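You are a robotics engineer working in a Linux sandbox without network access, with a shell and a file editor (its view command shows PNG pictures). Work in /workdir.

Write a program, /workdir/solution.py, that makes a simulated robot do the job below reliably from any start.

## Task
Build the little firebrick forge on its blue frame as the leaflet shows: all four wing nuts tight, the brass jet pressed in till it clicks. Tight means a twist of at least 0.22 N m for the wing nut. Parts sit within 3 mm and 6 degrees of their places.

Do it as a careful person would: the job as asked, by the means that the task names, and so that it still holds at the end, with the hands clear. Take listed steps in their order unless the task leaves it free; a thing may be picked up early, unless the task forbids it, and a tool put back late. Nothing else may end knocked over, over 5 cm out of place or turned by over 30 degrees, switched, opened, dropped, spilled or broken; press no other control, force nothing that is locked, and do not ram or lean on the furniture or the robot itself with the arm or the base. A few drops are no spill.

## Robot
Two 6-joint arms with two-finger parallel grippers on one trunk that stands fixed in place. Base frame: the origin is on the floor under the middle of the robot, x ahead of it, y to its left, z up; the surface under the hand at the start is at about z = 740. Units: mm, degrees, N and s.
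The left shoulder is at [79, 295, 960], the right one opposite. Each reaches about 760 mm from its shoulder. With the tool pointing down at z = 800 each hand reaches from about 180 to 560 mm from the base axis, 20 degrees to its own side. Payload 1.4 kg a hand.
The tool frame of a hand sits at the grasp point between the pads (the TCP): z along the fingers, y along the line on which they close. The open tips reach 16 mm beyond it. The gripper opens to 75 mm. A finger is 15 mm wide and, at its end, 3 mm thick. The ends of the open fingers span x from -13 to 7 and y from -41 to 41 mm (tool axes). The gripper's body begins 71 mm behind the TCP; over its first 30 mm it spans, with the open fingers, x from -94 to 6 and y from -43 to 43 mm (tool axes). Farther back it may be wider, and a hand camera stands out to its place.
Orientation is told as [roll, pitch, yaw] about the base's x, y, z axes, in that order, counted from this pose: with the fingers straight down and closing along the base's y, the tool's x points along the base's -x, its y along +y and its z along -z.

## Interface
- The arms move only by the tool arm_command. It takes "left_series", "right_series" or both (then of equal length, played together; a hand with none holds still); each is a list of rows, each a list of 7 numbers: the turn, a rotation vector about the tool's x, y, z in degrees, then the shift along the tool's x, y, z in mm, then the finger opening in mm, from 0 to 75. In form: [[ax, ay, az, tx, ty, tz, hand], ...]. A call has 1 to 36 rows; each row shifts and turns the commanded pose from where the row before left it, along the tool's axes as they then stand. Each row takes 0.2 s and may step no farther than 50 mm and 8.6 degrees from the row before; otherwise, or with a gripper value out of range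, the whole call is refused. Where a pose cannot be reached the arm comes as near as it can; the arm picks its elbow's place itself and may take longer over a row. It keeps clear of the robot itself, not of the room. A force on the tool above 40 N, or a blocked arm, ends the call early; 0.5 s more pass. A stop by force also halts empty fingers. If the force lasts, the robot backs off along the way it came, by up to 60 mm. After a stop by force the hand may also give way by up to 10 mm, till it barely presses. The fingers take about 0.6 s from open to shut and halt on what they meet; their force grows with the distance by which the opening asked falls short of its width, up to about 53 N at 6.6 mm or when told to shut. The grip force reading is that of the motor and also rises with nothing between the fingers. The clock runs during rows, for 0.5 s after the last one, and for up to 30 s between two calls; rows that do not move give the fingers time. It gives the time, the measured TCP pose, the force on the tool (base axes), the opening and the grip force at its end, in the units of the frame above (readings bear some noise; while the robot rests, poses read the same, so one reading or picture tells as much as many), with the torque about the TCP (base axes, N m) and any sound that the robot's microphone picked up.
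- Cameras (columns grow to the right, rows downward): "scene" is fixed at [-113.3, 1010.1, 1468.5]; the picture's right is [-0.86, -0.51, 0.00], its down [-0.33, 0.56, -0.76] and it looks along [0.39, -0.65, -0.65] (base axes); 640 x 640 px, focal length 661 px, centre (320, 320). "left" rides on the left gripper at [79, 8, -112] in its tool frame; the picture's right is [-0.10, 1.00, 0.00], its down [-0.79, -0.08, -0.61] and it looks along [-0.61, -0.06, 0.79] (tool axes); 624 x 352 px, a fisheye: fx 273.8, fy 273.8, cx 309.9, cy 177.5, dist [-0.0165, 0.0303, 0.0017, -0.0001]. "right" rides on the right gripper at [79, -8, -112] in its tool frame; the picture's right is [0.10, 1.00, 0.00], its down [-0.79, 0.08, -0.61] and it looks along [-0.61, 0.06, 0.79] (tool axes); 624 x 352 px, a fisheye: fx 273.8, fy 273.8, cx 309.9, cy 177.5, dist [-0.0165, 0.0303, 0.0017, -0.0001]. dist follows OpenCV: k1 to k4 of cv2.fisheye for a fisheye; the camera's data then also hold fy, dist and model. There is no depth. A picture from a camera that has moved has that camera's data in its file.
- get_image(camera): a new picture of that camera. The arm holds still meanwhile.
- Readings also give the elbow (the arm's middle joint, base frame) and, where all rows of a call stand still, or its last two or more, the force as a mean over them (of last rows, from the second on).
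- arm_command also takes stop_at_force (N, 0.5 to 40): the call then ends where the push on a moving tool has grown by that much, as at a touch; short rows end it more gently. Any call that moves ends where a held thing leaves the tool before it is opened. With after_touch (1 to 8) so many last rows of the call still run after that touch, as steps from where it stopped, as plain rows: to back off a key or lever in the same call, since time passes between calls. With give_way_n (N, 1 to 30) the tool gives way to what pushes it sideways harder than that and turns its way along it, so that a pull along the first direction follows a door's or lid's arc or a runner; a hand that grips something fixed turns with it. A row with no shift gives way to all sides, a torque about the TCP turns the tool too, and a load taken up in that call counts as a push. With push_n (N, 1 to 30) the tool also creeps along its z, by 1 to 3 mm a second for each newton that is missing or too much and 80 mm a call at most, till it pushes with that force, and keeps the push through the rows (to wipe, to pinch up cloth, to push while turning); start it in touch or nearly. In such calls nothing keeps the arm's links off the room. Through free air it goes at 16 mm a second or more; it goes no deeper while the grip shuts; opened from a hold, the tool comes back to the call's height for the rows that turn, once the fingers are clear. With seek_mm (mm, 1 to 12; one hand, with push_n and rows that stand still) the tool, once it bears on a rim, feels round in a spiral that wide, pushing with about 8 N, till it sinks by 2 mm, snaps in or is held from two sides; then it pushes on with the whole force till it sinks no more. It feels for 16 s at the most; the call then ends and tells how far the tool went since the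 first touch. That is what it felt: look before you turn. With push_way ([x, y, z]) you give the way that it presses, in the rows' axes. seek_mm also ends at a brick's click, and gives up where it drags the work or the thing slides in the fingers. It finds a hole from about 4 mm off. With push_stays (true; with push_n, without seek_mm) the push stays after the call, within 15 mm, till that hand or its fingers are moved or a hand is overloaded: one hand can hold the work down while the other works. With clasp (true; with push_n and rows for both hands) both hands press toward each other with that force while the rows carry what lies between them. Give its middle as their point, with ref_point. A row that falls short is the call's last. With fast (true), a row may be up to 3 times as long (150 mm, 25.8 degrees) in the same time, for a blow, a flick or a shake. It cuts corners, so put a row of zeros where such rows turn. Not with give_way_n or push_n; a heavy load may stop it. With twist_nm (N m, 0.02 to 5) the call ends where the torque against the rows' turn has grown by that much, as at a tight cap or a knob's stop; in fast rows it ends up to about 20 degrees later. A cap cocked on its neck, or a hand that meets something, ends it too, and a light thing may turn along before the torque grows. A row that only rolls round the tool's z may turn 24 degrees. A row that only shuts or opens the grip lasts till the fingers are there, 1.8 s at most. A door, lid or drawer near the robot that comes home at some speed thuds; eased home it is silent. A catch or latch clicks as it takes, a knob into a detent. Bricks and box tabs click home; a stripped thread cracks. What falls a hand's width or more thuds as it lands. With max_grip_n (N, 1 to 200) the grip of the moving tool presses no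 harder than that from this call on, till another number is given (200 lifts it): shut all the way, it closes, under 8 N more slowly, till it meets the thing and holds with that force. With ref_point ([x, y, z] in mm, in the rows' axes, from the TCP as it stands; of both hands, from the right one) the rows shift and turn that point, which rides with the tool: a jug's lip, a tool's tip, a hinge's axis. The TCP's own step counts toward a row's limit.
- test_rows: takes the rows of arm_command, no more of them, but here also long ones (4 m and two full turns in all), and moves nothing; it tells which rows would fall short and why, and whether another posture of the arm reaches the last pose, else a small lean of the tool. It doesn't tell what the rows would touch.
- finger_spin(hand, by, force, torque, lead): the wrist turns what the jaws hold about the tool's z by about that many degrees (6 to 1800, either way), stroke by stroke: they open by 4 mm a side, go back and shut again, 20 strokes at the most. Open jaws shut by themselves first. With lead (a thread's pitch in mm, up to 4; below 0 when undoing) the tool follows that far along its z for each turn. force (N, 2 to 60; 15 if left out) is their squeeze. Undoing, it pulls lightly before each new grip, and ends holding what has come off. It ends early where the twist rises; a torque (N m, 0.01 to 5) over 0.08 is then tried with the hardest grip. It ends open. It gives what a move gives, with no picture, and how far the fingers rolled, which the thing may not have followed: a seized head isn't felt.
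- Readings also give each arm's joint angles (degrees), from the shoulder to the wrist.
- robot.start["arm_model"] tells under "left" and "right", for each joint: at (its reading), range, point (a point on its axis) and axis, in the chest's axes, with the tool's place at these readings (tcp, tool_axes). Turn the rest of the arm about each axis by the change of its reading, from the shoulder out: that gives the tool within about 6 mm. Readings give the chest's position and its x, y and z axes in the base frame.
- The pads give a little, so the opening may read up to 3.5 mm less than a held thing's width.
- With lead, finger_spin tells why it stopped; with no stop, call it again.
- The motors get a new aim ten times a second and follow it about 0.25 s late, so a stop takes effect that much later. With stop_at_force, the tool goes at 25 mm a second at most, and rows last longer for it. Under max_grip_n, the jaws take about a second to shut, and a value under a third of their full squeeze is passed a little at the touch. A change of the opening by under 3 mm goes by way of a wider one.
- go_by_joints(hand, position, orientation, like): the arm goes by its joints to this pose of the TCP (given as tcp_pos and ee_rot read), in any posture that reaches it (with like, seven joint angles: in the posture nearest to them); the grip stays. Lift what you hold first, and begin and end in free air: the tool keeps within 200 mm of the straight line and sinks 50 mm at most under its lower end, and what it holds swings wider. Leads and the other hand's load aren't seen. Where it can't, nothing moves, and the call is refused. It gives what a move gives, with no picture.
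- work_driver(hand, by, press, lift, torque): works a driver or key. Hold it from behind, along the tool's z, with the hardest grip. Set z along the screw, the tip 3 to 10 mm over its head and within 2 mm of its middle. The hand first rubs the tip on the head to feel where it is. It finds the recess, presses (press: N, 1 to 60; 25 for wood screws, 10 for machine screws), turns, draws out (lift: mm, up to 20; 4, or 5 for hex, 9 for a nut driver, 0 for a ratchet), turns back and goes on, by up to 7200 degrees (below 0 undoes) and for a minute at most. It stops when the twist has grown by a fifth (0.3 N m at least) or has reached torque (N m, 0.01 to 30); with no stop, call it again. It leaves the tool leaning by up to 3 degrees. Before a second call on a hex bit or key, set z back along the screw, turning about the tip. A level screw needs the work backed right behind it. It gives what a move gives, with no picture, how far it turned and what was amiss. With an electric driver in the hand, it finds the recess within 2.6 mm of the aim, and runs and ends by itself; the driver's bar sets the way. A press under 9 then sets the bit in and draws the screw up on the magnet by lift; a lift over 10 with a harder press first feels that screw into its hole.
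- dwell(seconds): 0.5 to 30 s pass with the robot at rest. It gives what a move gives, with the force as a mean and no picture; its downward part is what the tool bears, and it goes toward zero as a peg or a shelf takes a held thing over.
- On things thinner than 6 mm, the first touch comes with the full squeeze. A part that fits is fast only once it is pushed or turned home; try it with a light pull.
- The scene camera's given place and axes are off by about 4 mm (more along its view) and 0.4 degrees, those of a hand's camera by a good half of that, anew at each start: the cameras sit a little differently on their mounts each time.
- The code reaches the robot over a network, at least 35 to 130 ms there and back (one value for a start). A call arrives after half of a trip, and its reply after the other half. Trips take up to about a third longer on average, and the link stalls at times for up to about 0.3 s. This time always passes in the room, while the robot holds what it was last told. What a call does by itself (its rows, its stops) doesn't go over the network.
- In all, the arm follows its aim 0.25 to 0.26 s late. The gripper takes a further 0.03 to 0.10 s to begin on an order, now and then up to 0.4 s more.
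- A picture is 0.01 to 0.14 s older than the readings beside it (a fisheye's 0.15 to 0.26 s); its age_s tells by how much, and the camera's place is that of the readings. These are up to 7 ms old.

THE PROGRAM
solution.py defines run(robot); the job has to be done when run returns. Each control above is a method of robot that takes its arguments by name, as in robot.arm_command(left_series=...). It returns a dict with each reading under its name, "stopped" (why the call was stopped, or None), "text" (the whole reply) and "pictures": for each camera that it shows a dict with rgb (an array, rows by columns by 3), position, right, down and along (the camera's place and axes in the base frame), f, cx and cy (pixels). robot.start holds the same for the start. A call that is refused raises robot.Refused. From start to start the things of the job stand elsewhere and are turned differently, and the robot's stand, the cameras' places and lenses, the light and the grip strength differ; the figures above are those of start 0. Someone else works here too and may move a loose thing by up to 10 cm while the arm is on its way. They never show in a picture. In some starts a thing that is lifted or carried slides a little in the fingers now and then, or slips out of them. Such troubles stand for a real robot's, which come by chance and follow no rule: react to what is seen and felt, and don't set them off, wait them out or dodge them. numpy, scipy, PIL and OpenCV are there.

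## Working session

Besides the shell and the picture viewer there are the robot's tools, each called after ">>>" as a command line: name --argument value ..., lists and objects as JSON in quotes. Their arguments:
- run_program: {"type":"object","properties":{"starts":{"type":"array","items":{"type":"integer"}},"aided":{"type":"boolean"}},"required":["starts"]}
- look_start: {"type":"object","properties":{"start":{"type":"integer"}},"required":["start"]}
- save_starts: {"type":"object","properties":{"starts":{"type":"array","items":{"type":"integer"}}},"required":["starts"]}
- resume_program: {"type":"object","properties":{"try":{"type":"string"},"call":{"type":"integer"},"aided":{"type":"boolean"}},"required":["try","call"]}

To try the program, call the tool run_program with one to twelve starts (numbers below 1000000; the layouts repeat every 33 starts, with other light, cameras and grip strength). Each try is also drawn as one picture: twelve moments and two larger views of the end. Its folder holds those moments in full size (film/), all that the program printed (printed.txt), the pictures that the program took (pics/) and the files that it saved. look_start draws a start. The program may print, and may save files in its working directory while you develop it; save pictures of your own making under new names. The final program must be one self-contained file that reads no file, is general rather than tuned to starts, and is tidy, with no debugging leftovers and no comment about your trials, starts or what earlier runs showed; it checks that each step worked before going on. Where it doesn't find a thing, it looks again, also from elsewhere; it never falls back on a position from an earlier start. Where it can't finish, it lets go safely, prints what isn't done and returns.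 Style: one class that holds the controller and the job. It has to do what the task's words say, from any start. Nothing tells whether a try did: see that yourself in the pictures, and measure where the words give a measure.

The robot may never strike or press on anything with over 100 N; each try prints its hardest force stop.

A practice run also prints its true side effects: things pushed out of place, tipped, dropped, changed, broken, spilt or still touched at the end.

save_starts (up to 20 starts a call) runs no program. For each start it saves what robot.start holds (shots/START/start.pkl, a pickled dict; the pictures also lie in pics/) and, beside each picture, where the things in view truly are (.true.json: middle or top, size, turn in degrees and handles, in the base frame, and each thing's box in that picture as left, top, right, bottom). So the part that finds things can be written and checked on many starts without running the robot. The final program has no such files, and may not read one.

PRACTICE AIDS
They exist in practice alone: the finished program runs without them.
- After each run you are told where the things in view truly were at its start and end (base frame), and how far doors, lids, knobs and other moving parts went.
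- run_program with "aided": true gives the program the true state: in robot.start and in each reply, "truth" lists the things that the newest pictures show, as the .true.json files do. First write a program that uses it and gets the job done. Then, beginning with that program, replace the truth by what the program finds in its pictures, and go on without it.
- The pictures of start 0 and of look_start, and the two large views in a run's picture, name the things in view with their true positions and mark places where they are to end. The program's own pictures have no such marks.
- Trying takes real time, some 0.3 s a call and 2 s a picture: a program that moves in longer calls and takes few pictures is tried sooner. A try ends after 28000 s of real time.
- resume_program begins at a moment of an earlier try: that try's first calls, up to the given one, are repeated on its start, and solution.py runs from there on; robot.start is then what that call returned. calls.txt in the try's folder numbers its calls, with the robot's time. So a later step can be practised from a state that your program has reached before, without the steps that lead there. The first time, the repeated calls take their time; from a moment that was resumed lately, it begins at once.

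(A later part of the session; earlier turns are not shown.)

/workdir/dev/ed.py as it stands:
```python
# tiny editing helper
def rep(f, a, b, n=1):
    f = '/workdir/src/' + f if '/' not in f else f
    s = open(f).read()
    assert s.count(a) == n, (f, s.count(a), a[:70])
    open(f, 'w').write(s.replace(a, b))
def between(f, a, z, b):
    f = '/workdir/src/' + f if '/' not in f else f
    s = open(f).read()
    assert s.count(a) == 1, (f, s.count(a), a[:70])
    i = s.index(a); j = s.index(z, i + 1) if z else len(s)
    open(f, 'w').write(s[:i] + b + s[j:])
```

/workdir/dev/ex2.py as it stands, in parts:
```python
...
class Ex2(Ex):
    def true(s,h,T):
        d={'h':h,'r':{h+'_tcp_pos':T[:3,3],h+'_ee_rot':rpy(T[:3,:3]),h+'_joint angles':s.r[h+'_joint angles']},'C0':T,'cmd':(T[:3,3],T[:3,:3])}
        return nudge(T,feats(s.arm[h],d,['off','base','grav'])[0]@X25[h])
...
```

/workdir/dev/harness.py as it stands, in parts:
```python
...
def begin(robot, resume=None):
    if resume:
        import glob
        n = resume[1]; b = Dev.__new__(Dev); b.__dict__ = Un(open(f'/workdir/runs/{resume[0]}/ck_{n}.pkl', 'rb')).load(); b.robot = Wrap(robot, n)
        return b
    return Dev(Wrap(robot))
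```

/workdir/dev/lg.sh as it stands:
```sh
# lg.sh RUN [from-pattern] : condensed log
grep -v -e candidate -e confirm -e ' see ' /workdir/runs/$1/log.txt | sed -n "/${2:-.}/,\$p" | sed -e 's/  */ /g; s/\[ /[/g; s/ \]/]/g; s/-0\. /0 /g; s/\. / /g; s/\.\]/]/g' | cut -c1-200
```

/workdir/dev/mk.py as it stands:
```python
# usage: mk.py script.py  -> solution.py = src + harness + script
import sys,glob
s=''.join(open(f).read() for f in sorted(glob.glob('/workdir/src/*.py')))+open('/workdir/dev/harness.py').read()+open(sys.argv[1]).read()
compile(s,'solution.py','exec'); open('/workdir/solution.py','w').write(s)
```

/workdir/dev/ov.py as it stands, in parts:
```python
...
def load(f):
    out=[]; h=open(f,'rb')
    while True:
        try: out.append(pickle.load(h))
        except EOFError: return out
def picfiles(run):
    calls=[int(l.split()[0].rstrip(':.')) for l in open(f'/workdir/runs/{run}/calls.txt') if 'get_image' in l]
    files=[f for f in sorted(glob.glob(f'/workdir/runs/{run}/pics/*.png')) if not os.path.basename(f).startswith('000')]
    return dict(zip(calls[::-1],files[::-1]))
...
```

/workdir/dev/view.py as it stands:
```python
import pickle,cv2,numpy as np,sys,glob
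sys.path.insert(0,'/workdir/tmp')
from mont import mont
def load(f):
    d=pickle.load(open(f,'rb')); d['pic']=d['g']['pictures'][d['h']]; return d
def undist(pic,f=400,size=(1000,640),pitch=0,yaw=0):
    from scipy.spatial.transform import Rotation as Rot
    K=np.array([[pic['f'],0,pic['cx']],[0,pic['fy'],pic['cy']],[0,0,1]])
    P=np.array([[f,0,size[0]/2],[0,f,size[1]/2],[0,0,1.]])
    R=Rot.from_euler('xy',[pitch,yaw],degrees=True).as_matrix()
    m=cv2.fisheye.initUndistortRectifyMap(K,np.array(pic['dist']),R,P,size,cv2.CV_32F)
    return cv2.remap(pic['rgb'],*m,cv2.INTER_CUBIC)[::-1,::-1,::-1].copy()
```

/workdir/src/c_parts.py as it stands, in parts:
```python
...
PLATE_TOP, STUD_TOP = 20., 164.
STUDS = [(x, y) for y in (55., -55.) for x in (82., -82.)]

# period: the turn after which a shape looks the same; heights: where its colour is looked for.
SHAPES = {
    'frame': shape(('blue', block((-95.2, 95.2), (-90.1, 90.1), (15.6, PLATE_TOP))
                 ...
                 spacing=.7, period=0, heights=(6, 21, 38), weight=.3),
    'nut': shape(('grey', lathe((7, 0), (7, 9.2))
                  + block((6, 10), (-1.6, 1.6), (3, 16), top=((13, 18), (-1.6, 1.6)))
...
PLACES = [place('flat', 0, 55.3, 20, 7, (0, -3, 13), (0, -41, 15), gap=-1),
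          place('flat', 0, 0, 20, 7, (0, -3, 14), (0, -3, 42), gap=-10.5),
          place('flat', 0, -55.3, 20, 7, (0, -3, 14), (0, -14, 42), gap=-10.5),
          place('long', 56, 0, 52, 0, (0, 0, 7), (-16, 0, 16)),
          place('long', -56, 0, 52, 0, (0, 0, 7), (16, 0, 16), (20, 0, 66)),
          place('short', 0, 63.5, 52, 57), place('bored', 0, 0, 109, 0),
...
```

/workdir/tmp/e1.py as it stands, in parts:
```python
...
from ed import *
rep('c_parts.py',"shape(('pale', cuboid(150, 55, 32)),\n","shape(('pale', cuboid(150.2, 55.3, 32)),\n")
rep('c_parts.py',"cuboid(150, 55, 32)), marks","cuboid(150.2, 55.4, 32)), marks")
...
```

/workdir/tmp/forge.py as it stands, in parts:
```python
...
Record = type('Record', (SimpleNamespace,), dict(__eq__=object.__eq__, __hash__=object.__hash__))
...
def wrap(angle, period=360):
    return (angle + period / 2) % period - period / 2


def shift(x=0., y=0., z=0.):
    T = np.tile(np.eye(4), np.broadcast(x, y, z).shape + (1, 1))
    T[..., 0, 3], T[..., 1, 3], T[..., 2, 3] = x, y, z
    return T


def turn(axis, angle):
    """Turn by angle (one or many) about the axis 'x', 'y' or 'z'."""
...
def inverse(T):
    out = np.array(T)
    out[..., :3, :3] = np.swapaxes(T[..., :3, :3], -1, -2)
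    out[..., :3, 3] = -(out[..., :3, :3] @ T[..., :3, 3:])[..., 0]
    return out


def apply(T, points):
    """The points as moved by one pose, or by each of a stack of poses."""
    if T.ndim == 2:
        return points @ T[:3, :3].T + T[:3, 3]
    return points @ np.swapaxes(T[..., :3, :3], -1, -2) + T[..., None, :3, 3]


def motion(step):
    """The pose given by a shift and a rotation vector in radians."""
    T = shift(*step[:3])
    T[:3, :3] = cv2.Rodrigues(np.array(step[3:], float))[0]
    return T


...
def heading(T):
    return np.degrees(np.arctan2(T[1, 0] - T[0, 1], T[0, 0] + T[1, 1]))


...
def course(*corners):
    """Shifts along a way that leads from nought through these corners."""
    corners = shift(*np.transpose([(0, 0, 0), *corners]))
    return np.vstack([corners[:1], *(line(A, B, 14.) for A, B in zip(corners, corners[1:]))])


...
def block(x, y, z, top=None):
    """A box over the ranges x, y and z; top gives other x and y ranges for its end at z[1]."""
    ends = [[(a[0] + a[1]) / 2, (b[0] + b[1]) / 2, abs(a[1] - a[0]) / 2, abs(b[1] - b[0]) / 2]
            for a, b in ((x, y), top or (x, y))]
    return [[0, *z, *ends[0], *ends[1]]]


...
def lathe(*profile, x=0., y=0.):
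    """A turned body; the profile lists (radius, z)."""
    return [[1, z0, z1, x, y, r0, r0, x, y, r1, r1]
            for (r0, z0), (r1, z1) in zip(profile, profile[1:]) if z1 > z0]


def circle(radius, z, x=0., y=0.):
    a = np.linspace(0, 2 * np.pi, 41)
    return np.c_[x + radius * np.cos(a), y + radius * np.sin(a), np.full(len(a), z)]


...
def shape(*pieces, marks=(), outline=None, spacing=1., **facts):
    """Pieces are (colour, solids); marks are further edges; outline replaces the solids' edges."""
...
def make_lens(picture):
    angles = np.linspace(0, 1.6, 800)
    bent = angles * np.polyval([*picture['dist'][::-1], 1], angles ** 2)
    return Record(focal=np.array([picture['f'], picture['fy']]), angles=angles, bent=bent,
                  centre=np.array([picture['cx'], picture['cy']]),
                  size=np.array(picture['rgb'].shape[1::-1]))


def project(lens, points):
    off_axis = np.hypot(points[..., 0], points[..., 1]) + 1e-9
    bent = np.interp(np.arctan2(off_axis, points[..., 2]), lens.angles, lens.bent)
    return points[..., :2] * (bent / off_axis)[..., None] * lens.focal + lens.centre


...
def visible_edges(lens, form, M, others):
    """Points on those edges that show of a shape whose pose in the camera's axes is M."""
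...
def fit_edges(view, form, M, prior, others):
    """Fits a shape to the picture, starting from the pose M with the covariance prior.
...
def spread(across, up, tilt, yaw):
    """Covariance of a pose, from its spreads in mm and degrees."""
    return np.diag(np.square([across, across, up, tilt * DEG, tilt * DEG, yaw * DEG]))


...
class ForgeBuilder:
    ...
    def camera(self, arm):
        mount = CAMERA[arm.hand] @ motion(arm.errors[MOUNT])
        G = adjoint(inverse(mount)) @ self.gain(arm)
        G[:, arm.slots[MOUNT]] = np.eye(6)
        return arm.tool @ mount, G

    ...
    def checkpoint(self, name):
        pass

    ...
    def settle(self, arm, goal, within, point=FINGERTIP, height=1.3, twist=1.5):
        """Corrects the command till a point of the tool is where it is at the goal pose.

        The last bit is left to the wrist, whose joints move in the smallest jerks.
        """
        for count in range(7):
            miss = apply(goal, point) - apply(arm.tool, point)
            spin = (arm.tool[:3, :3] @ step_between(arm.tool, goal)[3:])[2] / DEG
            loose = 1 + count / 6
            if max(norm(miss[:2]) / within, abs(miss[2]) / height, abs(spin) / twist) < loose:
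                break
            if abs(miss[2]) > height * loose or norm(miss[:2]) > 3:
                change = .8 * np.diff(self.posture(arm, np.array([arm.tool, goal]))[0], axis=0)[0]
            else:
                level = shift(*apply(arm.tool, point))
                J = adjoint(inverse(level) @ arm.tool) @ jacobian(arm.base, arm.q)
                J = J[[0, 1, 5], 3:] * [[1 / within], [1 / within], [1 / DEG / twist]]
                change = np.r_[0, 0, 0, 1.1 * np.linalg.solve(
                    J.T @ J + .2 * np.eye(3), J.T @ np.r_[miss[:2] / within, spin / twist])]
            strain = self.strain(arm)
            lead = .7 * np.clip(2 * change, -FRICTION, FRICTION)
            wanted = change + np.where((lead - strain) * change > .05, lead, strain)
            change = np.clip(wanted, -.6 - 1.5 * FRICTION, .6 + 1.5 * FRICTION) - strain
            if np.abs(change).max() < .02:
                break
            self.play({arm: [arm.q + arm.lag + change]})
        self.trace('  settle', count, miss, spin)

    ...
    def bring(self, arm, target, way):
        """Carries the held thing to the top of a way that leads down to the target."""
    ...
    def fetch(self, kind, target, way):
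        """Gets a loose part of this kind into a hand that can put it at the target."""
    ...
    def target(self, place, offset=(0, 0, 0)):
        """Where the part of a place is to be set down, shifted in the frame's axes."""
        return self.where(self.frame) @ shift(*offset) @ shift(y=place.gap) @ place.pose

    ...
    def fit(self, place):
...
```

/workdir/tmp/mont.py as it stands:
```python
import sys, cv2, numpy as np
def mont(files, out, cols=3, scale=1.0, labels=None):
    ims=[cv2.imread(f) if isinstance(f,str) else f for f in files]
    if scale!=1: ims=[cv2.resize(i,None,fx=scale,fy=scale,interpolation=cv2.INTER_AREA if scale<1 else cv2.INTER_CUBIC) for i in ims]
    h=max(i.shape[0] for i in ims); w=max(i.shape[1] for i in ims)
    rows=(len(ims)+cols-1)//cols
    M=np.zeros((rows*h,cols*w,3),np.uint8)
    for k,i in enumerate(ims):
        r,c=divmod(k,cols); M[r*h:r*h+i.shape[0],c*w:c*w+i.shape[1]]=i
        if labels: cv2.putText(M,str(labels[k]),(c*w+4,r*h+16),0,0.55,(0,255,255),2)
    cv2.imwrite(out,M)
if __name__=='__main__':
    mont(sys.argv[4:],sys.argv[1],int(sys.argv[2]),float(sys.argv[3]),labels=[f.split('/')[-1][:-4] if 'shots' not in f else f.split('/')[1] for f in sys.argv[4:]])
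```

View /workdir/tmp/m.png

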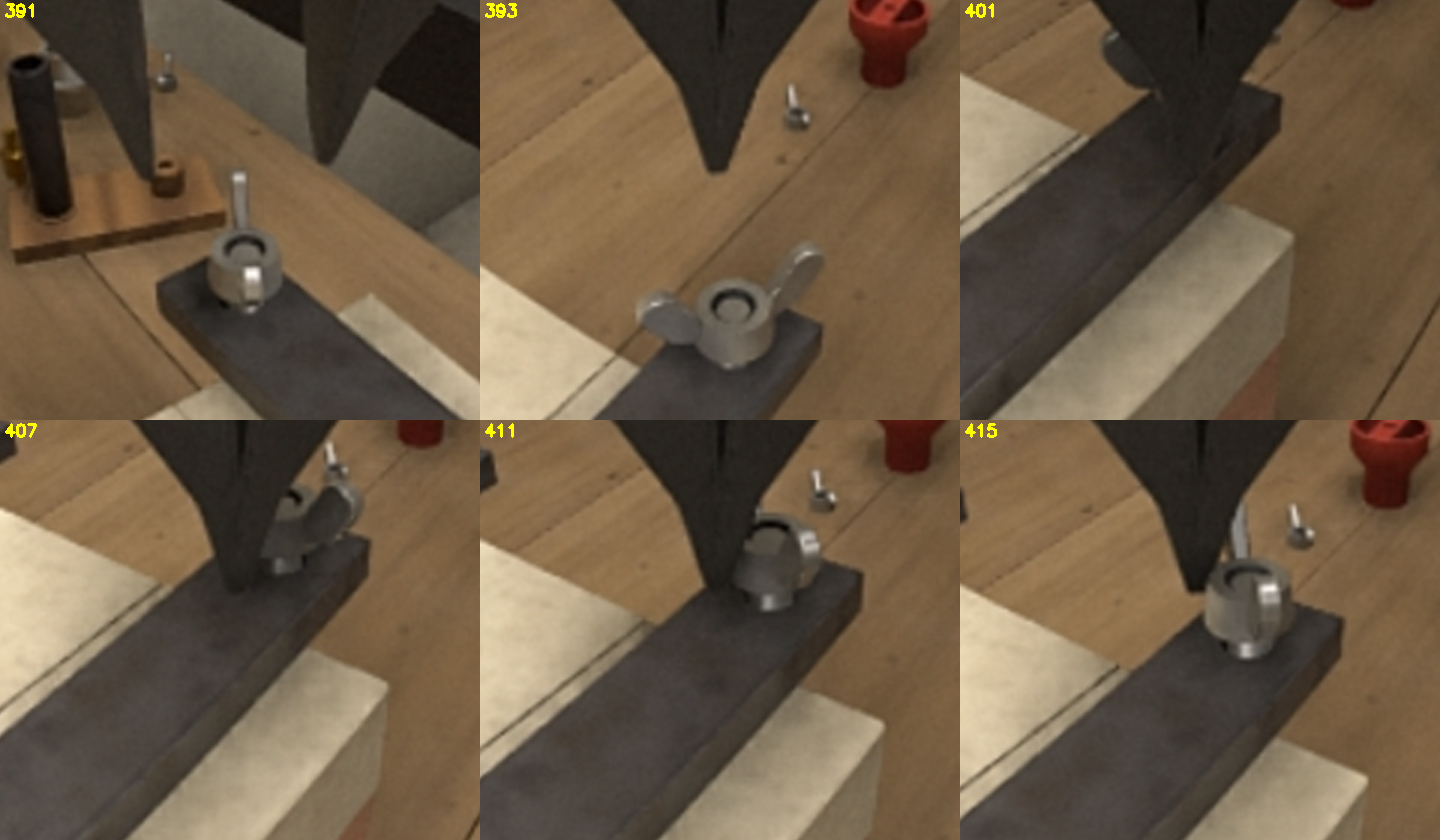

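```bash
cd /workdir
cat dev/ov.py dev/shapefit.py dev/lib.py; ls runs/029_start9/pics | head -50
```

```text
# ov.py RUN SCALE COLS call... : overlays of what the filter believed -> tmp/m.png ; CROP=x0,y0,x1,y1 (in the turned picture)
import sys; sys.path.insert(0,'/workdir/dev')
from lib import *
import json
def load(f):
    out=[]; h=open(f,'rb')
    while True:
        try: out.append(pickle.load(h))
        except EOFError: return out
def picfiles(run):
    calls=[int(l.split()[0].rstrip(':.')) for l in open(f'/workdir/runs/{run}/calls.txt') if 'get_image' in l]
    files=[f for f in sorted(glob.glob(f'/workdir/runs/{run}/pics/*.png')) if not os.path.basename(f).startswith('000')]
    return dict(zip(calls[::-1],files[::-1]))
def show(run,n,scale=2,raw=False):
    S=load(f'/workdir/runs/{run}/seen.pkl'); s=min(S[::-1],key=lambda s:abs(s[0]-n))
    n,hand,cam,tool,op,things=s[:6]; f=picfiles(run)[n]
    pic=json.load(open(f[:-4]+'.json')); pic['rgb']=cv2.imread(f)[:,:,::-1]
    b=ForgeBuilder.__new__(ForgeBuilder); b.things=[Record(kind=k,pose=T,parent=None) for k,T in things]
    v=Record(rgb=pic['rgb'],lens=make_lens(pic),camera=cam,robot=[(*x,1.) for x in b.hand_bodies(tool,op)])
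    im=cv2.resize(v.rgb[::-1,::-1,::-1],None,fx=scale,fy=scale,interpolation=cv2.INTER_CUBIC) if raw else overlay(b,v,scale)
    if os.environ.get('CROP'):
        x0,y0,x1,y1=[int(int(x)*scale) for x in os.environ['CROP'].split(',')]; im=im[y0:y1,x0:x1]
    return im,n
if __name__=='__main__':
    R=[show(sys.argv[1],abs(int(n)),int(sys.argv[2]),int(n)<0) for n in sys.argv[4:]]
    mont([r[0] for r in R],'/workdir/tmp/m.png',int(sys.argv[3]),1,[r[1] for r in R])
import sys; sys.path.insert(0,'/workdir/dev')
from view import *; from vis0 import *
np.set_printoptions(precision=2,suppress=True,linewidth=200)
def fitshape(D,things,masks,make,par,sd=None,reaches=(4,3,2,2,1.5,1.5),maxd=330,free=.3,colour=None):
    names=list(par); x=np.array([par[k] for k in names],float); x0=x.copy(); S=np.array([(sd or {}).get(k,3) for k in names])
    mk=lambda x: make(**dict(zip(names,x)))
    sh,T=mk(x); D=[dict(d) for d in D if np.linalg.norm(d['C'][:3,3]-T[:3,3])<maxd]
    for d in D: d['lens']=Lens(d['pic']); d['img']=cv2.GaussianBlur(d['pic']['rgb'].astype(np.float32),(0,0),.5); d['o']=np.zeros(3)
    for reach in reaches:
        H=np.diag(1/S**2); b=-(x-x0)/S**2; sh,T=mk(x); pert=[mk(x+e*1e-4) for e in np.eye(len(x))]; back=[]
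        for d in D:
            C=d['C'].copy(); C[:3,3]-=d['o']; eye=C[:3,3]; lens=d['lens']
            P,Tn=sh.edges(app(inv(T),eye)); W=app(T,P); X=app(inv(C),W); u=lens.proj(X)
            ok=(u[:,0]>3)&(u[:,0]<620)&(u[:,1]>3)&(u[:,1]<348); ui=np.clip(u.round().astype(int),0,[623,351]); ok&=masks[d['h']][ui[:,1],ui[:,0]]
            for s2,T2 in things+[(sh,T)]:
                e=app(inv(T2),eye); ok&=s2.hit(e,app(inv(T2),W)-e,-.1)>1
            d['u']=u[ok]
            if ok.sum()<10: continue
            try: dW=np.stack([(app(T2,s2.edges(app(inv(T2),eye))[0])-W)*1e4 for s2,T2 in pert],-1)[ok]
            except ValueError: continue
            X=X[ok]; u,J=lens.jac(X); t=np.einsum('nij,nj->ni',J,Tn[ok]@T[:3,:3].T@C[:3,:3]); L=np.linalg.norm(t,axis=1); t/=L[:,None]; n=np.c_[-t[:,1],t[:,0]]
            off,g=search(d['img'],u,n,reach); sc=reach/2.5; k=np.argmax(np.sqrt(g)/(1+(off/sc)**2),1); ar=np.arange(len(u)); g=g[ar,k]; r=np.where(g>0,off[ar,k],0)
            w=np.minimum(L*sh.step/3,1)*g*g/(g*g+100)/(1+(r/sc)**2)**2*4; a=np.einsum('ni,nij->nj',n,J)@C[:3,:3].T; A=np.einsum('ni,nij->nj',a,dW)
            Hoo=a.T@(a*w[:,None])+np.eye(3)/free**2; Hox=a.T@(A*w[:,None]); bo=a.T@(w*r)-d['o']/free**2
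            H+=A.T@(A*w[:,None])-Hox.T@np.linalg.solve(Hoo,Hox); b+=A.T@(w*r)-Hox.T@np.linalg.solve(Hoo,bo); back.append((d,Hoo,Hox,bo))
        dx=np.linalg.solve(H,b); x+=dx
        for d,Hoo,Hox,bo in back: d['o']=d['o']+np.linalg.solve(Hoo,bo-Hox@dx)
    print(' '.join(f'{k}={v:.2f}({s:.2f})' for k,v,s in zip(names,x,np.sqrt(np.diag(np.linalg.inv(H))))))
    D=[d for d in D if len(d['u'])>10]; D.sort(key=lambda d:np.linalg.norm(d['C'][:3,3]-T[:3,3])/len(d['u'])**.3)
    return D
def crops(D,n,size=310):
    o=[]
    for d in D[:n]:
        c=(d['u'].min(0)+d['u'].max(0))/2; w=np.ptp(d['u'],axis=0).max()/2+6; s=size/(2*w)
        M=np.array([[-s,0,size/2+s*c[0]],[0,-s,size/2+s*c[1]]]); im=cv2.warpAffine(d['pic']['rgb'][:,:,::-1].copy(),M,(size,size),flags=cv2.INTER_CUBIC); im=(255*(im/255)**.75).astype(np.uint8)
        for p in (d['u']@M[:,:2].T+M[:,2]).round().astype(int): im[p[1]:p[1]+2,p[0]:p[0]+2]=(0,255,0)
        o.append(im)
    return o
def lathe(*prof,x=0,y=0): return [(x,y,*a,*b) for a,b in zip(prof,prof[1:]) if b[1]>a[1]]
import pickle,sys,glob,os,time
os.environ['OPENBLAS_NUM_THREADS']='1'
sys.path.insert(0,'/workdir/tmp')
from mont import mont
_src=''.join(open(f).read() for f in sorted(glob.glob('/workdir/src/*.py')))
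if not os.path.exists('/workdir/tmp/forge.py') or open('/workdir/tmp/forge.py').read()!=_src: open('/workdir/tmp/forge.py','w').write(_src)
from forge import *
np.set_printoptions(precision=2,suppress=True,linewidth=220)
KIND={'forge frame':'frame','flat firebrick':'flat','bored firebrick':'bored','long firebrick':'long','short firebrick':'short','clamp bar':'bar','burner nozzle':'nozzle','burner pipe':'pipe','air bell':'bell','wing nut':'nut','burner rest':'rest'}
def truepose(t):
    k=KIND[t['name']]; return shift(*t['centre'][:2],t['foot_top_z'][0])@turn('z',t['yaw']+90*(k=='long'))
def overlay(b,view,scale=2,things=None,crop=None):
    im=cv2.resize(view.rgb[:,:,::-1],None,fx=scale,fy=scale,interpolation=cv2.INTER_CUBIC)
    back=inverse(view.camera)
    L=[(SHAPES[t.kind],back@b.where(t),b.blockers(view,t)) for t in (things or b.things)]+[(f,back@T,[]) for f,T,g in view.robot[1:3]]
    for form,M,o in L:
        try: e=visible_edges(view.lens,form,M,o)
        except Exception as ex: continue
        for p,c in zip(((e.pixels+.5)*scale-.5).round().astype(int),e.crowded): im[p[1]:p[1]+1+scale//5,p[0]:p[0]+1+scale//5]=(255,255,0) if c else (0,255,0)
    if crop is not None:
        u=project(view.lens,apply(back,np.array(crop[0],float))); r=int(crop[1]*scale)
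        im=cv2.getRectSubPix(im,(2*r,2*r),tuple(float(x) for x in np.round(u*scale)+.5))
    return im[::-1,::-1].copy()
431_left.json
431_left.png
434_left.json
434_left.png
439_left.json
439_left.png
445_left.json
445_left.png
450_left.json
450_left.png
455_left.json
455_left.png
461_left.json
461_left.png
466_left.json
466_left.png
471_left.json
471_left.png
477_left.json
477_left.png
482_left.json
482_left.png
487_left.json
487_left.png
493_left.json
493_left.png
498_left.json
498_left.png
503_left.json
503_left.png
509_left.json
509_left.png
514_left.json
514_left.png
519_left.json
519_left.png
```

```bash
cd /workdir; cat > tmp/t40.py <<'E'
import sys; sys.path.insert(0,'/workdir/dev')
from ov import *
import forge
def nutshape(cx,cz,r,t,hr,hh):
    a=np.radians(np.linspace(-90,90,5)); zs=cz+r*np.sin(a); ws=np.maximum(r*np.cos(a),.4*r)
    wings=[block((s*cx-w0,s*cx+w0),(-t,t),(z0,z1),((s*cx-w1,s*cx+w1),(-t,t)))[0] for s in (1,-1) for w0,w1,z0,z1 in zip(ws,ws[1:],zs,zs[1:])]
    out=[circle(r,y,x,cz)[:,[0,2,1]] for x in (cx,-cx) for y in (t,-t)]+[circle(hr,0),circle(hr,hh),circle(4.1,hh)]
    return shape(('grey',lathe((hr,0),(hr,hh))+wings),outline=out,spacing=.7,period=180)
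run='029_start9'; S=load(f'/workdir/runs/{run}/seen.pkl'); S={s[0]:s for s in S}; files=picfiles(run)
V=[]
for n,s in S.items():
    n,hand,cam,tool,op,things=s[:6]; f=files[n]
    pic=json.load(open(f[:-4]+'.json')); pic['rgb']=np.ascontiguousarray(cv2.imread(f)[:,:,::-1])
    T=min([T for k,T in things if k=='nut'],key=lambda T:-T[2,3])
    V.append((n,Record(rgb=pic['rgb'],lens=make_lens(pic),camera=cam),T))
forge.colour_chance=lambda v,c,p:np.full(p.shape[:-1],.5,np.float32)
def score(form,show=False):
    tot=[];ims=[]
    for k,(n,v,T) in enumerate(V):
        best=None
        for yaw in ((0,) if not show else range(0,180,20)):
            M=inverse(v.camera)@T@turn('z',yaw); f=fit_edges(v,form,M,spread(.5,1,.5,10),[])
            if best is None or f.met>best[0]: best=(f.met,M@motion(f.step))
        tot.append(best[0])
        if show:
            V[k]=(n,v,v.camera@best[1]); e=visible_edges(v.lens,form,best[1],[]); sc=3
            im=cv2.resize(v.rgb[:,:,::-1],None,fx=sc,fy=sc,interpolation=cv2.INTER_CUBIC)
            for p in ((e.pixels+.5)*sc-.5).round().astype(int): im[p[1],p[0]]=(0,255,0)
            u=project(v.lens,apply(best[1],form.centre)); ims.append(cv2.getRectSubPix(im,(250,250),tuple(np.round(u*sc)+.5))[::-1,::-1].copy())
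            print(n,'%.2f'%best[0],V[k][2][:3,3],'%.0f'%wrap(heading(V[k][2]),180))
    if show: mont(ims,'/workdir/tmp/m.png',6,1,[v[0] for v in V])
    return np.mean(tot)
x=np.array([12.5,11,6,1.6,7,9.2]); score(nutshape(*x),True); best=score(nutshape(*x))
for st in (.6,.3,.15):
  for i in range(6):
    for s in (1,-1):
        while True:
            y=x.copy(); y[i]+=s*st; sc=score(nutshape(*y))
            if sc<=best: break
            x,best=y,sc
  print(x,best)
score(nutshape(*x),True)
E
python tmp/t40.py | tail -22
```

```text
462 0.61 [363.21 -80.31 892.3 ] -14
467 0.64 [363.61 -80.67 890.69] -13
[13.1 11.   6.   2.2  7.   9.2] 0.633865084188863
[13.7 11.3  5.7  2.5  7.   9.2] 0.6475900300659305
[13.7  11.3   5.7   2.35  7.    9.05] 0.6518815142610354
387 0.68 [362.98 -79.84 897.76] -1
392 0.67 [362.92 -79.98 897.51] -9
397 0.70 [363.14 -80.3  896.91] -18
402 0.69 [363.37 -80.05 896.61] -9
407 0.64 [363.21 -80.39 896.23] -11
412 0.66 [363.18 -80.4  895.84] -21
417 0.65 [363.11 -79.86 895.58] 5
422 0.71 [363.2  -80.56 895.01] -10
427 0.67 [363.56 -80.72 894.62] -19
432 0.68 [363.43 -80.32 894.26] -9
437 0.66 [363.27 -81.85 893.99] -7
442 0.69 [363.4  -80.65 893.37] -18
447 0.63 [362.75 -79.77 893.55] 40
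452 0.66 [362.75 -81.02 892.95] -9
457 0.62 [363.36 -80.95 892.15] -23
462 0.61 [363.33 -80.46 892.23] -11
467 0.64 [363.78 -80.58 890.58] 0
```

View /workdir/tmp/m.png

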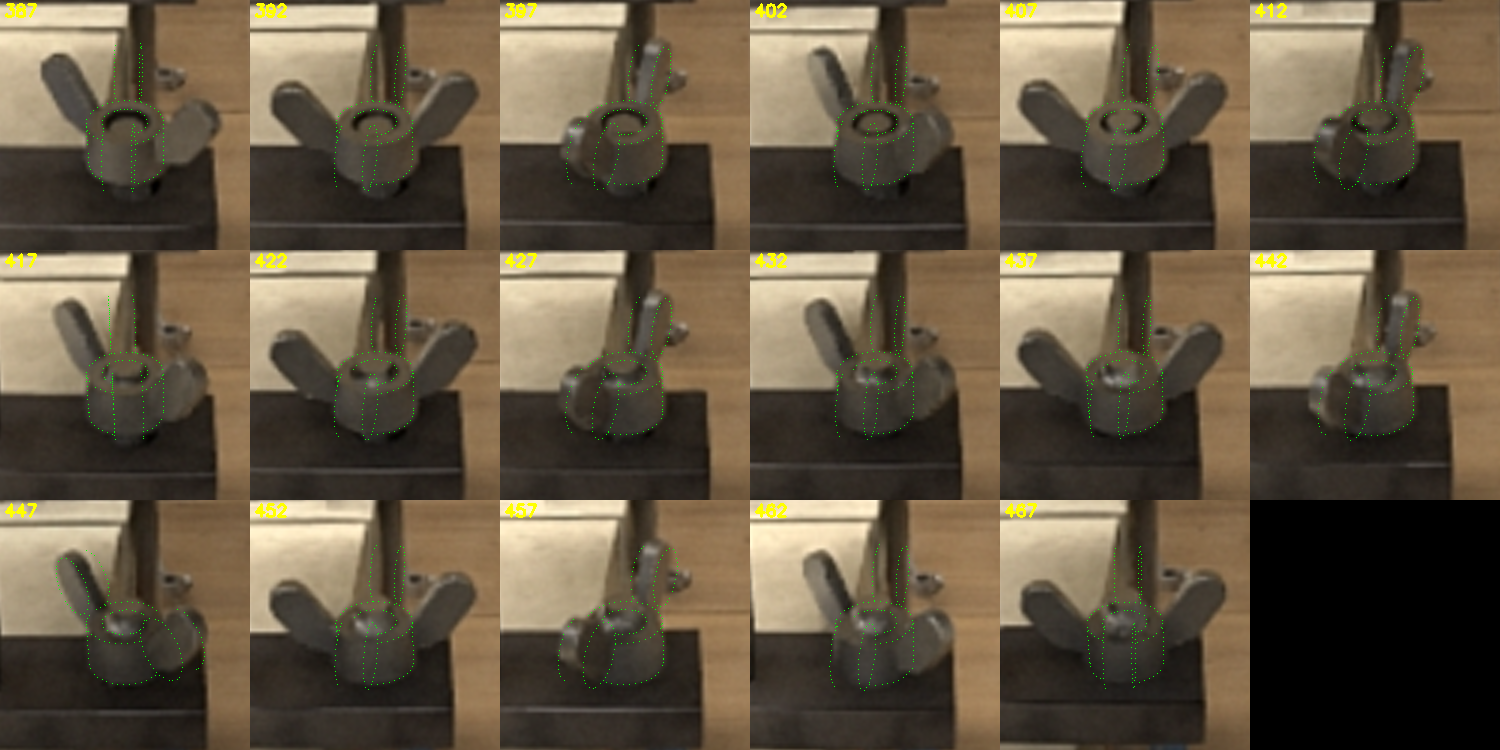

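```bash
cd /workdir; python - <<'E'
s=open('tmp/t40.py').read()
i=s.index('def nutshape'); j=s.index("run='029")
s=s[:i]+'''def wing(cx,cz,r,sl):
    a=np.radians(np.linspace(-90,90,7)+sl*10); P=np.c_[cx+r*np.cos(a),cz+r*np.sin(a)]; k=np.tan(np.radians(sl*10))
    return np.vstack([(6.5,P[0,1]-(P[0,0]-6.5)*k),P,(5.5,P[-1,1]-(P[-1,0]-5.5)*k)])
def nutshape(cx,cz,r,t,hr,hh,sl):
    P=wing(cx,cz,r,sl); cuts=[(P[0,1],6,6.5),(P[2,1],5.5+max(P[2,1]-P[-1,1],0)/np.tan(np.radians(sl*10)),P[2,0]),(P[6,1]-.5,P[6,0],P[5,0])]
    wings=[block((s*a[1],s*a[2]),(-t,t),(a[0],b[0]),((s*b[1],s*b[2]),(-t,t)))[0] for s in (1,-1) for a,b in zip(cuts,cuts[1:])]
    out=[[(s*x,y,z) for x,z in P] for s in (1,-1) for y in (t,-t)]+[circle(hr,0),circle(hr,hh),circle(4.1,hh)]
    return shape(('grey',lathe((hr,0),(hr,hh))+wings),outline=out,spacing=.7,period=180)
'''+s[j:]
s=s.replace("camera=cam),T))","camera=cam),shift(*T[:3,3])@turn('z',35+60*len(V))))").replace("range(0,180,20)","(-12,0,12)").replace("[12.5,11,6,1.6,7,9.2]","[14.,12.8,4.2,1.6,7,9.2,4.2]").replace("range(6)","range(7)").replace("score(nutshape(*x),True)\n","score(nutshape(*x),True); print(x,wing(*x[[0,1,2,6]]).round(1).tolist())\n")
open('tmp/t40.py','w').write(s)
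E
python tmp/t40.py | tail -21
```

```text
[15.2 14.   3.6  1.6  7.   9.2  4.8] 0.7105463750150475
[15.5 14.9  3.6  1.6  7.3  9.2  5.1] 0.72202027748808
[15.35 14.6   3.6   1.6   7.15  9.05  4.95] 0.7301131508345248
387 0.74 [363.35 -79.91 897.5 ] 57
392 0.74 [363.4  -80.2  897.02] -83
397 0.76 [363.04 -80.32 896.88] -23
402 0.77 [363.28 -79.93 896.62] 43
407 0.75 [363.61 -80.28 895.81] -85
412 0.73 [363.23 -80.44 895.74] -24
417 0.74 [363.41 -79.94 895.43] 47
422 0.73 [363.36 -80.53 894.86] -83
427 0.76 [363.34 -80.54 894.58] -25
432 0.75 [363.63 -80.21 894.1 ] 46
437 0.74 [363.42 -81.42 893.71] -85
442 0.76 [363.11 -80.42 893.44] -25
447 0.73 [362.87 -79.91 893.38] 45
452 0.72 [363.15 -80.85 892.55] -85
457 0.73 [363.12 -80.95 892.35] -23
462 0.69 [363.15 -80.11 892.14] 45
467 0.71 [364.11 -80.53 890.4 ] -83
[15.35 14.6   3.6   1.6   7.15  9.05  4.95] [[6.5, -1.3], [18.1, 12.3], [18.9, 13.9], [18.7, 15.8], [17.7, 17.3], [16.0, 18.1], [14.1, 18.0], [12.6, 16.9], [5.5, 8.6]]
```

View /workdir/tmp/m.png

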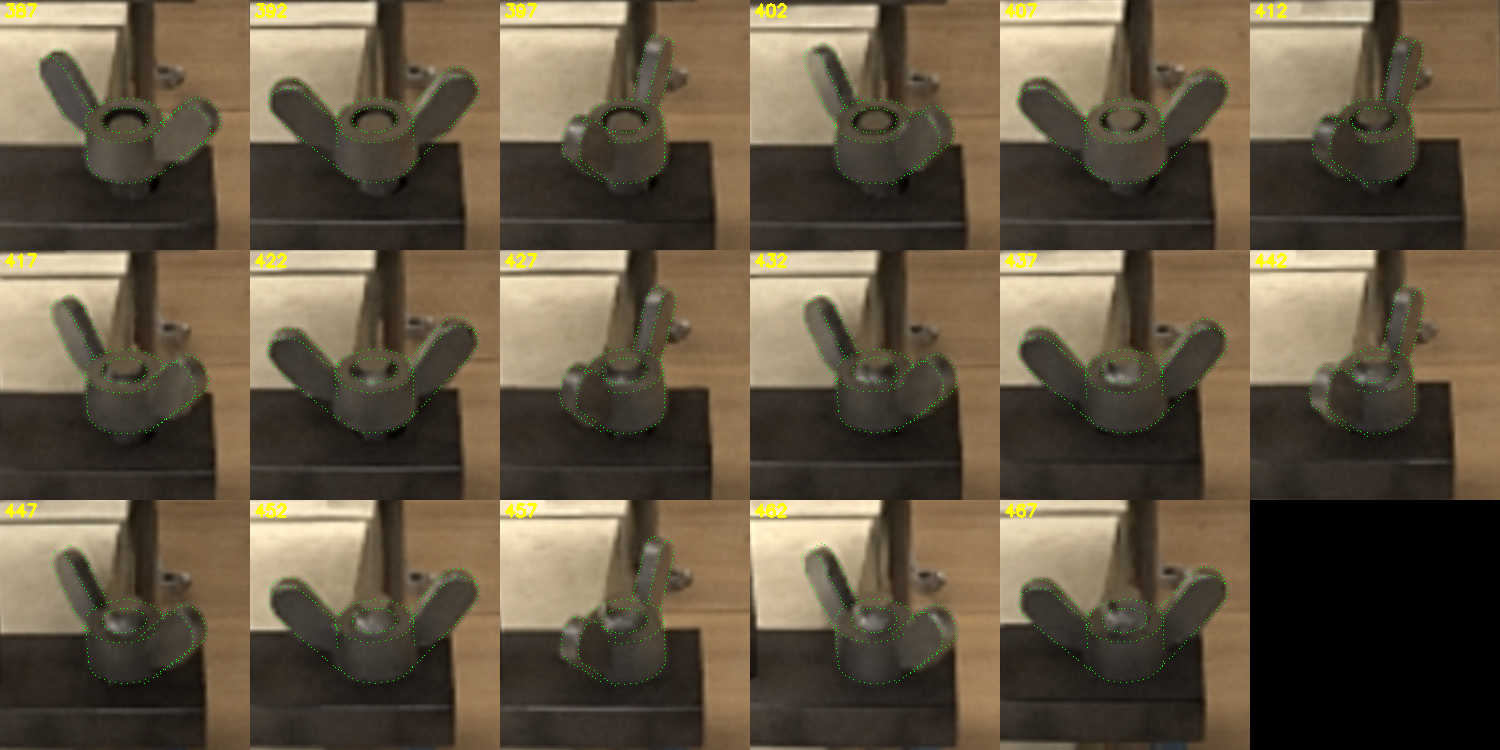

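```bash
cd /workdir; python - <<'E'
import sys; sys.path.insert(0,'dev')
from ed import *
between('c_parts.py',"    'nut': shape(","}\nCOUNTS","""    'nut': shape(('grey', lathe((7.1, 0), (7.1, 9.1)) + [
        block(s * a[1:], (-1.6, 1.6), (a[0], b[0]), top=(s * b[1:], (-1.6, 1.6)))[0]
        for s in (1, -1) for a, b in zip(WING_CUTS, WING_CUTS[1:])]),
        outline=[circle(7.1, 0), circle(7.1, 9.1), circle(4.1, 9.1)]
        + [[(s * x, y, z) for x, z in WING] for s in (1, -1) for y in (1.6, -1.6)],
        spacing=.7, period=180, heights=(7.5, 14.5), weight=.15),
""")
rep('c_parts.py',"STUDS = [(x, y) for y in (55., -55.) for x in (82., -82.)]\n","""STUDS = [(x, y) for y in (55., -55.) for x in (82., -82.)]
WING = [(7, 0), (17.9, 12), (18.7, 14.6), (17.4, 17.1), (14.7, 17.8), (12.4, 16.5), (5.8, 9)]
WING_CUTS = np.array([(0, 5, 7), (9, 5.8, 15.2), (13, 9.3, 18.3), (17.1, 13.3, 17.4)])
""")
E
cat > dev/x_b.py <<'E'
def run(robot):
    b=begin(robot,('025_start9',354))
    try:
        for p in PLACES[15:18]:
            b.checkpoint(p.kind); b.fit(p)
        b.checkpoint('jet'); p=PLACES[18]
        way = course(*p.entry)
        arm = b.fetch(p.kind, b.target(p), way)
        b.bring(arm, b.target(p), way)
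        b.checkpoint('held jet')
    except Exception as e:
        traceback.print_exc(limit=-2,file=b.robot.log); b.robot.log.flush()
E
python dev/mk.py dev/x_b.py
```

```text
(no output)
```

>>> resume_program --try "025_start9" --call 354

```text
start 9: the program ran to its end; ended at 669 s after 108 calls; force stops 0; side effects: bf nozzle is still touched; picture: runs/032_start9/film.png
truly, at the start (base frame, mm): forge frame middle [451.0, 1.0, 822.0], turned -79.0 degrees; flat firebrick middle [291.0, 186.0, 756.0], turned -3.0 degrees; flat firebrick middle [490.0, 171.0, 756.0], turned -2.0 degrees; flat firebrick middle [301.0, 264.0, 756.0], turned 2.0 degrees; flat firebrick middle [504.0, 285.0, 756.0], turned 0.0 degrees; flat firebrick middle [300.0, 412.0, 756.0], turned 169.0 degrees; bored firebrick middle [476.0, 367.0, 756.0], turned 9.0 degrees; long firebrick middle [470.0, -145.0, 768.0], turned -91.0 degrees; clamp bar middle [233.0, -34.0, 745.0], turned -88.0 degrees; long firebrick middle [504.0, -231.0, 768.0], turned -87.0 degrees; clamp bar middle [298.0, 41.0, 745.0], turned -86.0 degrees; short firebrick middle [653.0, -301.0, 768.0], turned -179.0 degrees; burner nozzle middle [264.0, -398.0, 763.0], turned -7.0 degrees; burner pipe middle [324.0, -298.0, 796.0], turned -111.0 degrees; air bell middle [468.0, -413.0, 765.0], turned 94.0 degrees; wing nut middle [308.0, -142.0, 749.0], turned 107.0 degrees
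truly, at the end (base frame, mm): forge frame middle [415.0, 1.0, 822.0], turned -89.0 degrees; flat firebrick middle [360.0, 2.0, 865.0], turned -91.0 degrees; flat firebrick middle [359.0, 2.0, 776.0], turned -90.0 degrees; flat firebrick middle [414.0, 2.0, 776.0], turned -90.0 degrees; flat firebrick middle [470.0, 3.0, 776.0], turned -90.0 degrees; flat firebrick middle [472.0, -1.0, 865.0], turned 91.0 degrees; bored firebrick middle [417.0, 5.0, 865.0], turned -89.0 degrees; long firebrick middle [415.0, -54.0, 820.0], turned -90.0 degrees; clamp bar middle [470.0, 1.0, 886.0], turned -89.0 degrees; long firebrick middle [414.0, 57.0, 820.0], turned -89.0 degrees; clamp bar middle [360.0, 0.0, 886.0], turned -89.0 degrees; burner nozzle middle [417.0, 5.0, 880.0], turned 104.0 degrees; burner pipe middle [324.0, -298.0, 796.0], turned -111.0 degrees; air bell middle [468.0, -413.0, 765.0], turned 94.0 degrees; wing nut middle [489.0, -337.0, 749.0], turned 137.0 degrees; wing nut middle [639.0, -84.0, 749.0], turned 37.0 degrees
```

```bash
cd /workdir; sh dev/lg.sh 032_start9 | head -40; CROP=200,60,440,300 python dev/ov.py 032_start9 2 3 361 366 368 370 372 376
```

```text
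[354 0] CHECKPOINT nozzle
[354 0] FETCH nozzle 20.71 [8, 8]
[354 0] PICK nozzle right [264.2 -393.8 789.6] tilt 20 [0 0 33.9] [-22.1 -0.3 154.2 8.4 -15.3 -38.3]
[358 517] settle 1 [2.3 -0.9 -0.4] 0.16
[361 520] settle 1 [0.7 -0.8 0.8] -0.44
[362 521] grip 29.60
[364 523] inhand [-0.9 2.5 2.2] [1.2 -0.1 0.1]
[364 523] BRING [417.5 2.2 855.1] 5.46 [41.8 32.5 81 43.1 1.2 8.9]
[366 528] inhand [0.6 -1.9 2.3] [-4.6 -2.1 0]
[366 528] CHECKPOINT held nozzle
[368 531] inhand [-1.1 2 0.9] [1.6 0.7 -0.3]
[368 531] peck [0 0] -> [3.3 -3.9 19.9] [-1.6 -1.7 0] [0 0.4 0 0 0.2 0]
[370 534] inhand [0 0.3 0.3] [0.1 -0.3 -0]
[370 534] sunk [2.7 -3.2 7.2] [0.1 0 -0] [-0.1 1.4 0.9 -1.2 0.6 -0.1]
[372 538] inhand [0 -0.1 -0.1] [0.1 0.1 0.4]
[372 538] peck [-2.2 2.6] -> [2.4 -2.4 15.5] [-1.2 -1.2 -0] [0 0.2 -0.2 -0.5 0.1 -0.2]
[374 540] inhand [0 0.2 0.2] [0 -0.2 0.1]
[374 540] sunk [2.2 -2 7] [0.2 0.3 0] [-0.1 1.4 0.8 -0.9 0.5 -0.1]
[376 544] inhand [0.2 -0.2 -0.2] [0 -0.1 0.5]
[376 544] peck [-3.5 3.5] -> [1.6 -0.8 17.2] [-1.3 -0.8 0] [0.1 0.2 0.1 -0.9 0 -0.2]
[378 546] inhand [0 -0.2 0.1] [-0.4 -0.1 0.2]
[378 546] sunk [1.5 -0.6 6.9] [0.6 0.8 0] [0.3 1.4 0.9 -0.8 -0.2 -0.3]
[380 550] inhand [-0.3 0 0] [0.1 0.5 0.1]
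[380 550] peck [-4.1 4.5] -> [1.6 -0.3 13.9] [-1.3 -1.6 -0] [0 0 -0.4 -0.5 0.1 -0]
[382 552] inhand [0.1 0 -0] [-0.1 -0.3 0.3]
[382 552] sunk [0.6 0 6.8] [0.8 0.6 0] [-0.1 1.4 0.8 -0.4 0.9 -0.1]
[384 555] inhand [-0.1 0.1 -0] [0.2 0.2 0.2]
[384 555] peck [-5.8 4.5] -> [0 -0.1 18.2] [-1.3 -1.2 -0] [0.1 0.4 0 -0.8 0.2 -0.1]
[386 558] inhand [0.1 -0.1 0.1] [-0.3 -0.3 0.2]
[386 558] sunk [-0.1 -0.4 6.9] [0.7 0.7 -0] [-0.1 1.2 1.1 -0.7 0.5 0.1]
[388 561] inhand [-0.1 0 -0.1] [0.1 0.3 0.1]
[388 561] peck [-5 4.2] -> [-0.4 -0.4 17.1] [-1.1 -1.2 -0] [0 0.4 -0.2 -0.5 0.1 -0.1]
[390 564] inhand [0.1 0.2 0.1] [0 -0.3 0.3]
[390 564] sunk [-0.6 -1 6.9] [0.4 0.7 0] [-0.2 1.3 1.1 -0.6 0.5 -0]
[392 567] inhand [-0.3 0.4 0] [0.6 0.4 0.2]
[392 567] peck [-5.2 5.3] -> [-0.3 -0.4 17.6] [-1.6 -1.7 0] [-0.1 0.2 0.1 -0.9 0.2 0.1]
[394 570] inhand [0.1 -0.2 0.1] [-0.6 -0.3 -0.3]
[394 570] sunk [-0.5 -0.8 6.8] [0.9 1.1 -0] [0 1.5 0.7 -0.3 0.3 0.1]
[396 573] inhand [0.3 -0.4 -0.3] [-0.1 -0.1 0.2]
[396 573] peck [-5.4 4.5] -> [-0.9 0 15.1] [-1.1 -0.8 0] [0 0.3 -0.5 -0.2 0.1 -0]
```

View /workdir/tmp/m.png

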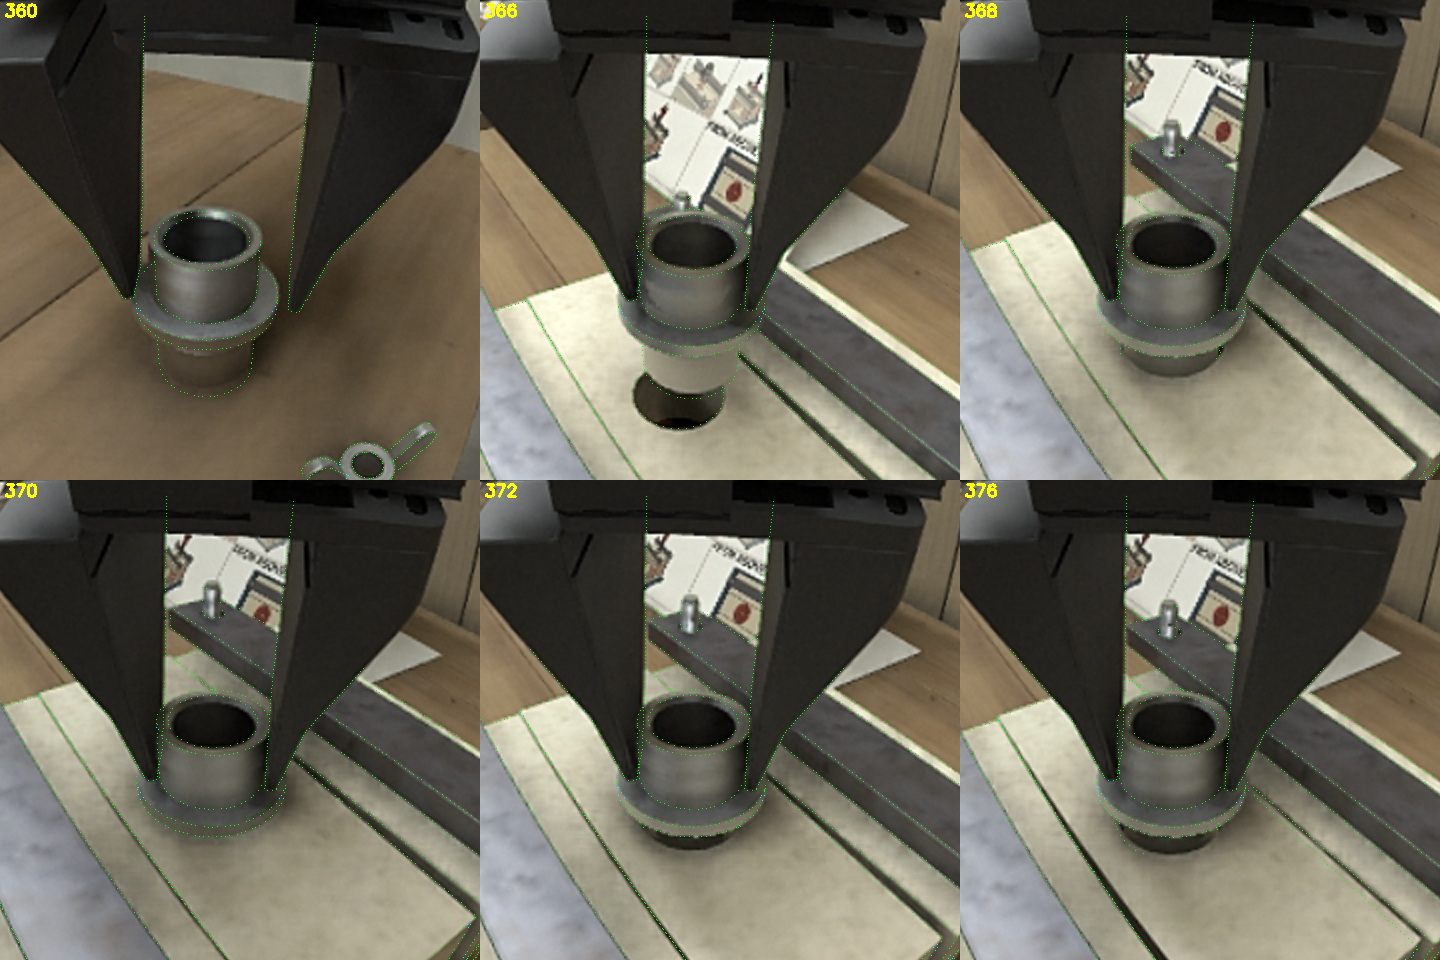

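```bash
cd /workdir; python - <<'E'
import json,glob,collections
S=collections.defaultdict(collections.Counter)
for f in glob.glob('shots/*/pics/*.true.json'):
    d=json.load(open(f))
    for t in (d if isinstance(d,list) else d['things']):
        if any(k in t['name'] for k in('burner','bell','jet','nut','bored')): S[t['name']][json.dumps({k:v for k,v in t.items() if k not in('centre','yaw','box','name','box_px')})]+=1
for k,v in S.items(): print(k,v.most_common(2))
E
ls tmp/*.png | head -50; ls runs/005_start25/pics/*.png | wc -l
```

```text
bored firebrick [('{"size": [150.0, 55.0, 32.0], "tilt": 0, "foot_top_z": [740.0, 772.0]}', 99)]
burner nozzle [('{"size": [39.0, 39.0, 46.0], "tilt": 0, "foot_top_z": [740.0, 786.0]}', 99)]
burner pipe [('{"size": [21.0, 21.0, 85.0], "tilt": 0, "foot_top_z": [754.0, 839.0]}', 99)]
air bell [('{"size": [46.0, 46.0, 50.0], "tilt": 0, "foot_top_z": [740.0, 790.0]}', 99)]
wing nut [('{"size": [37.0, 15.0, 17.0], "tilt": 0, "foot_top_z": [740.0, 757.0]}', 99)]
tmp/m.png
tmp/m1.png
tmp/mask.png
50
```

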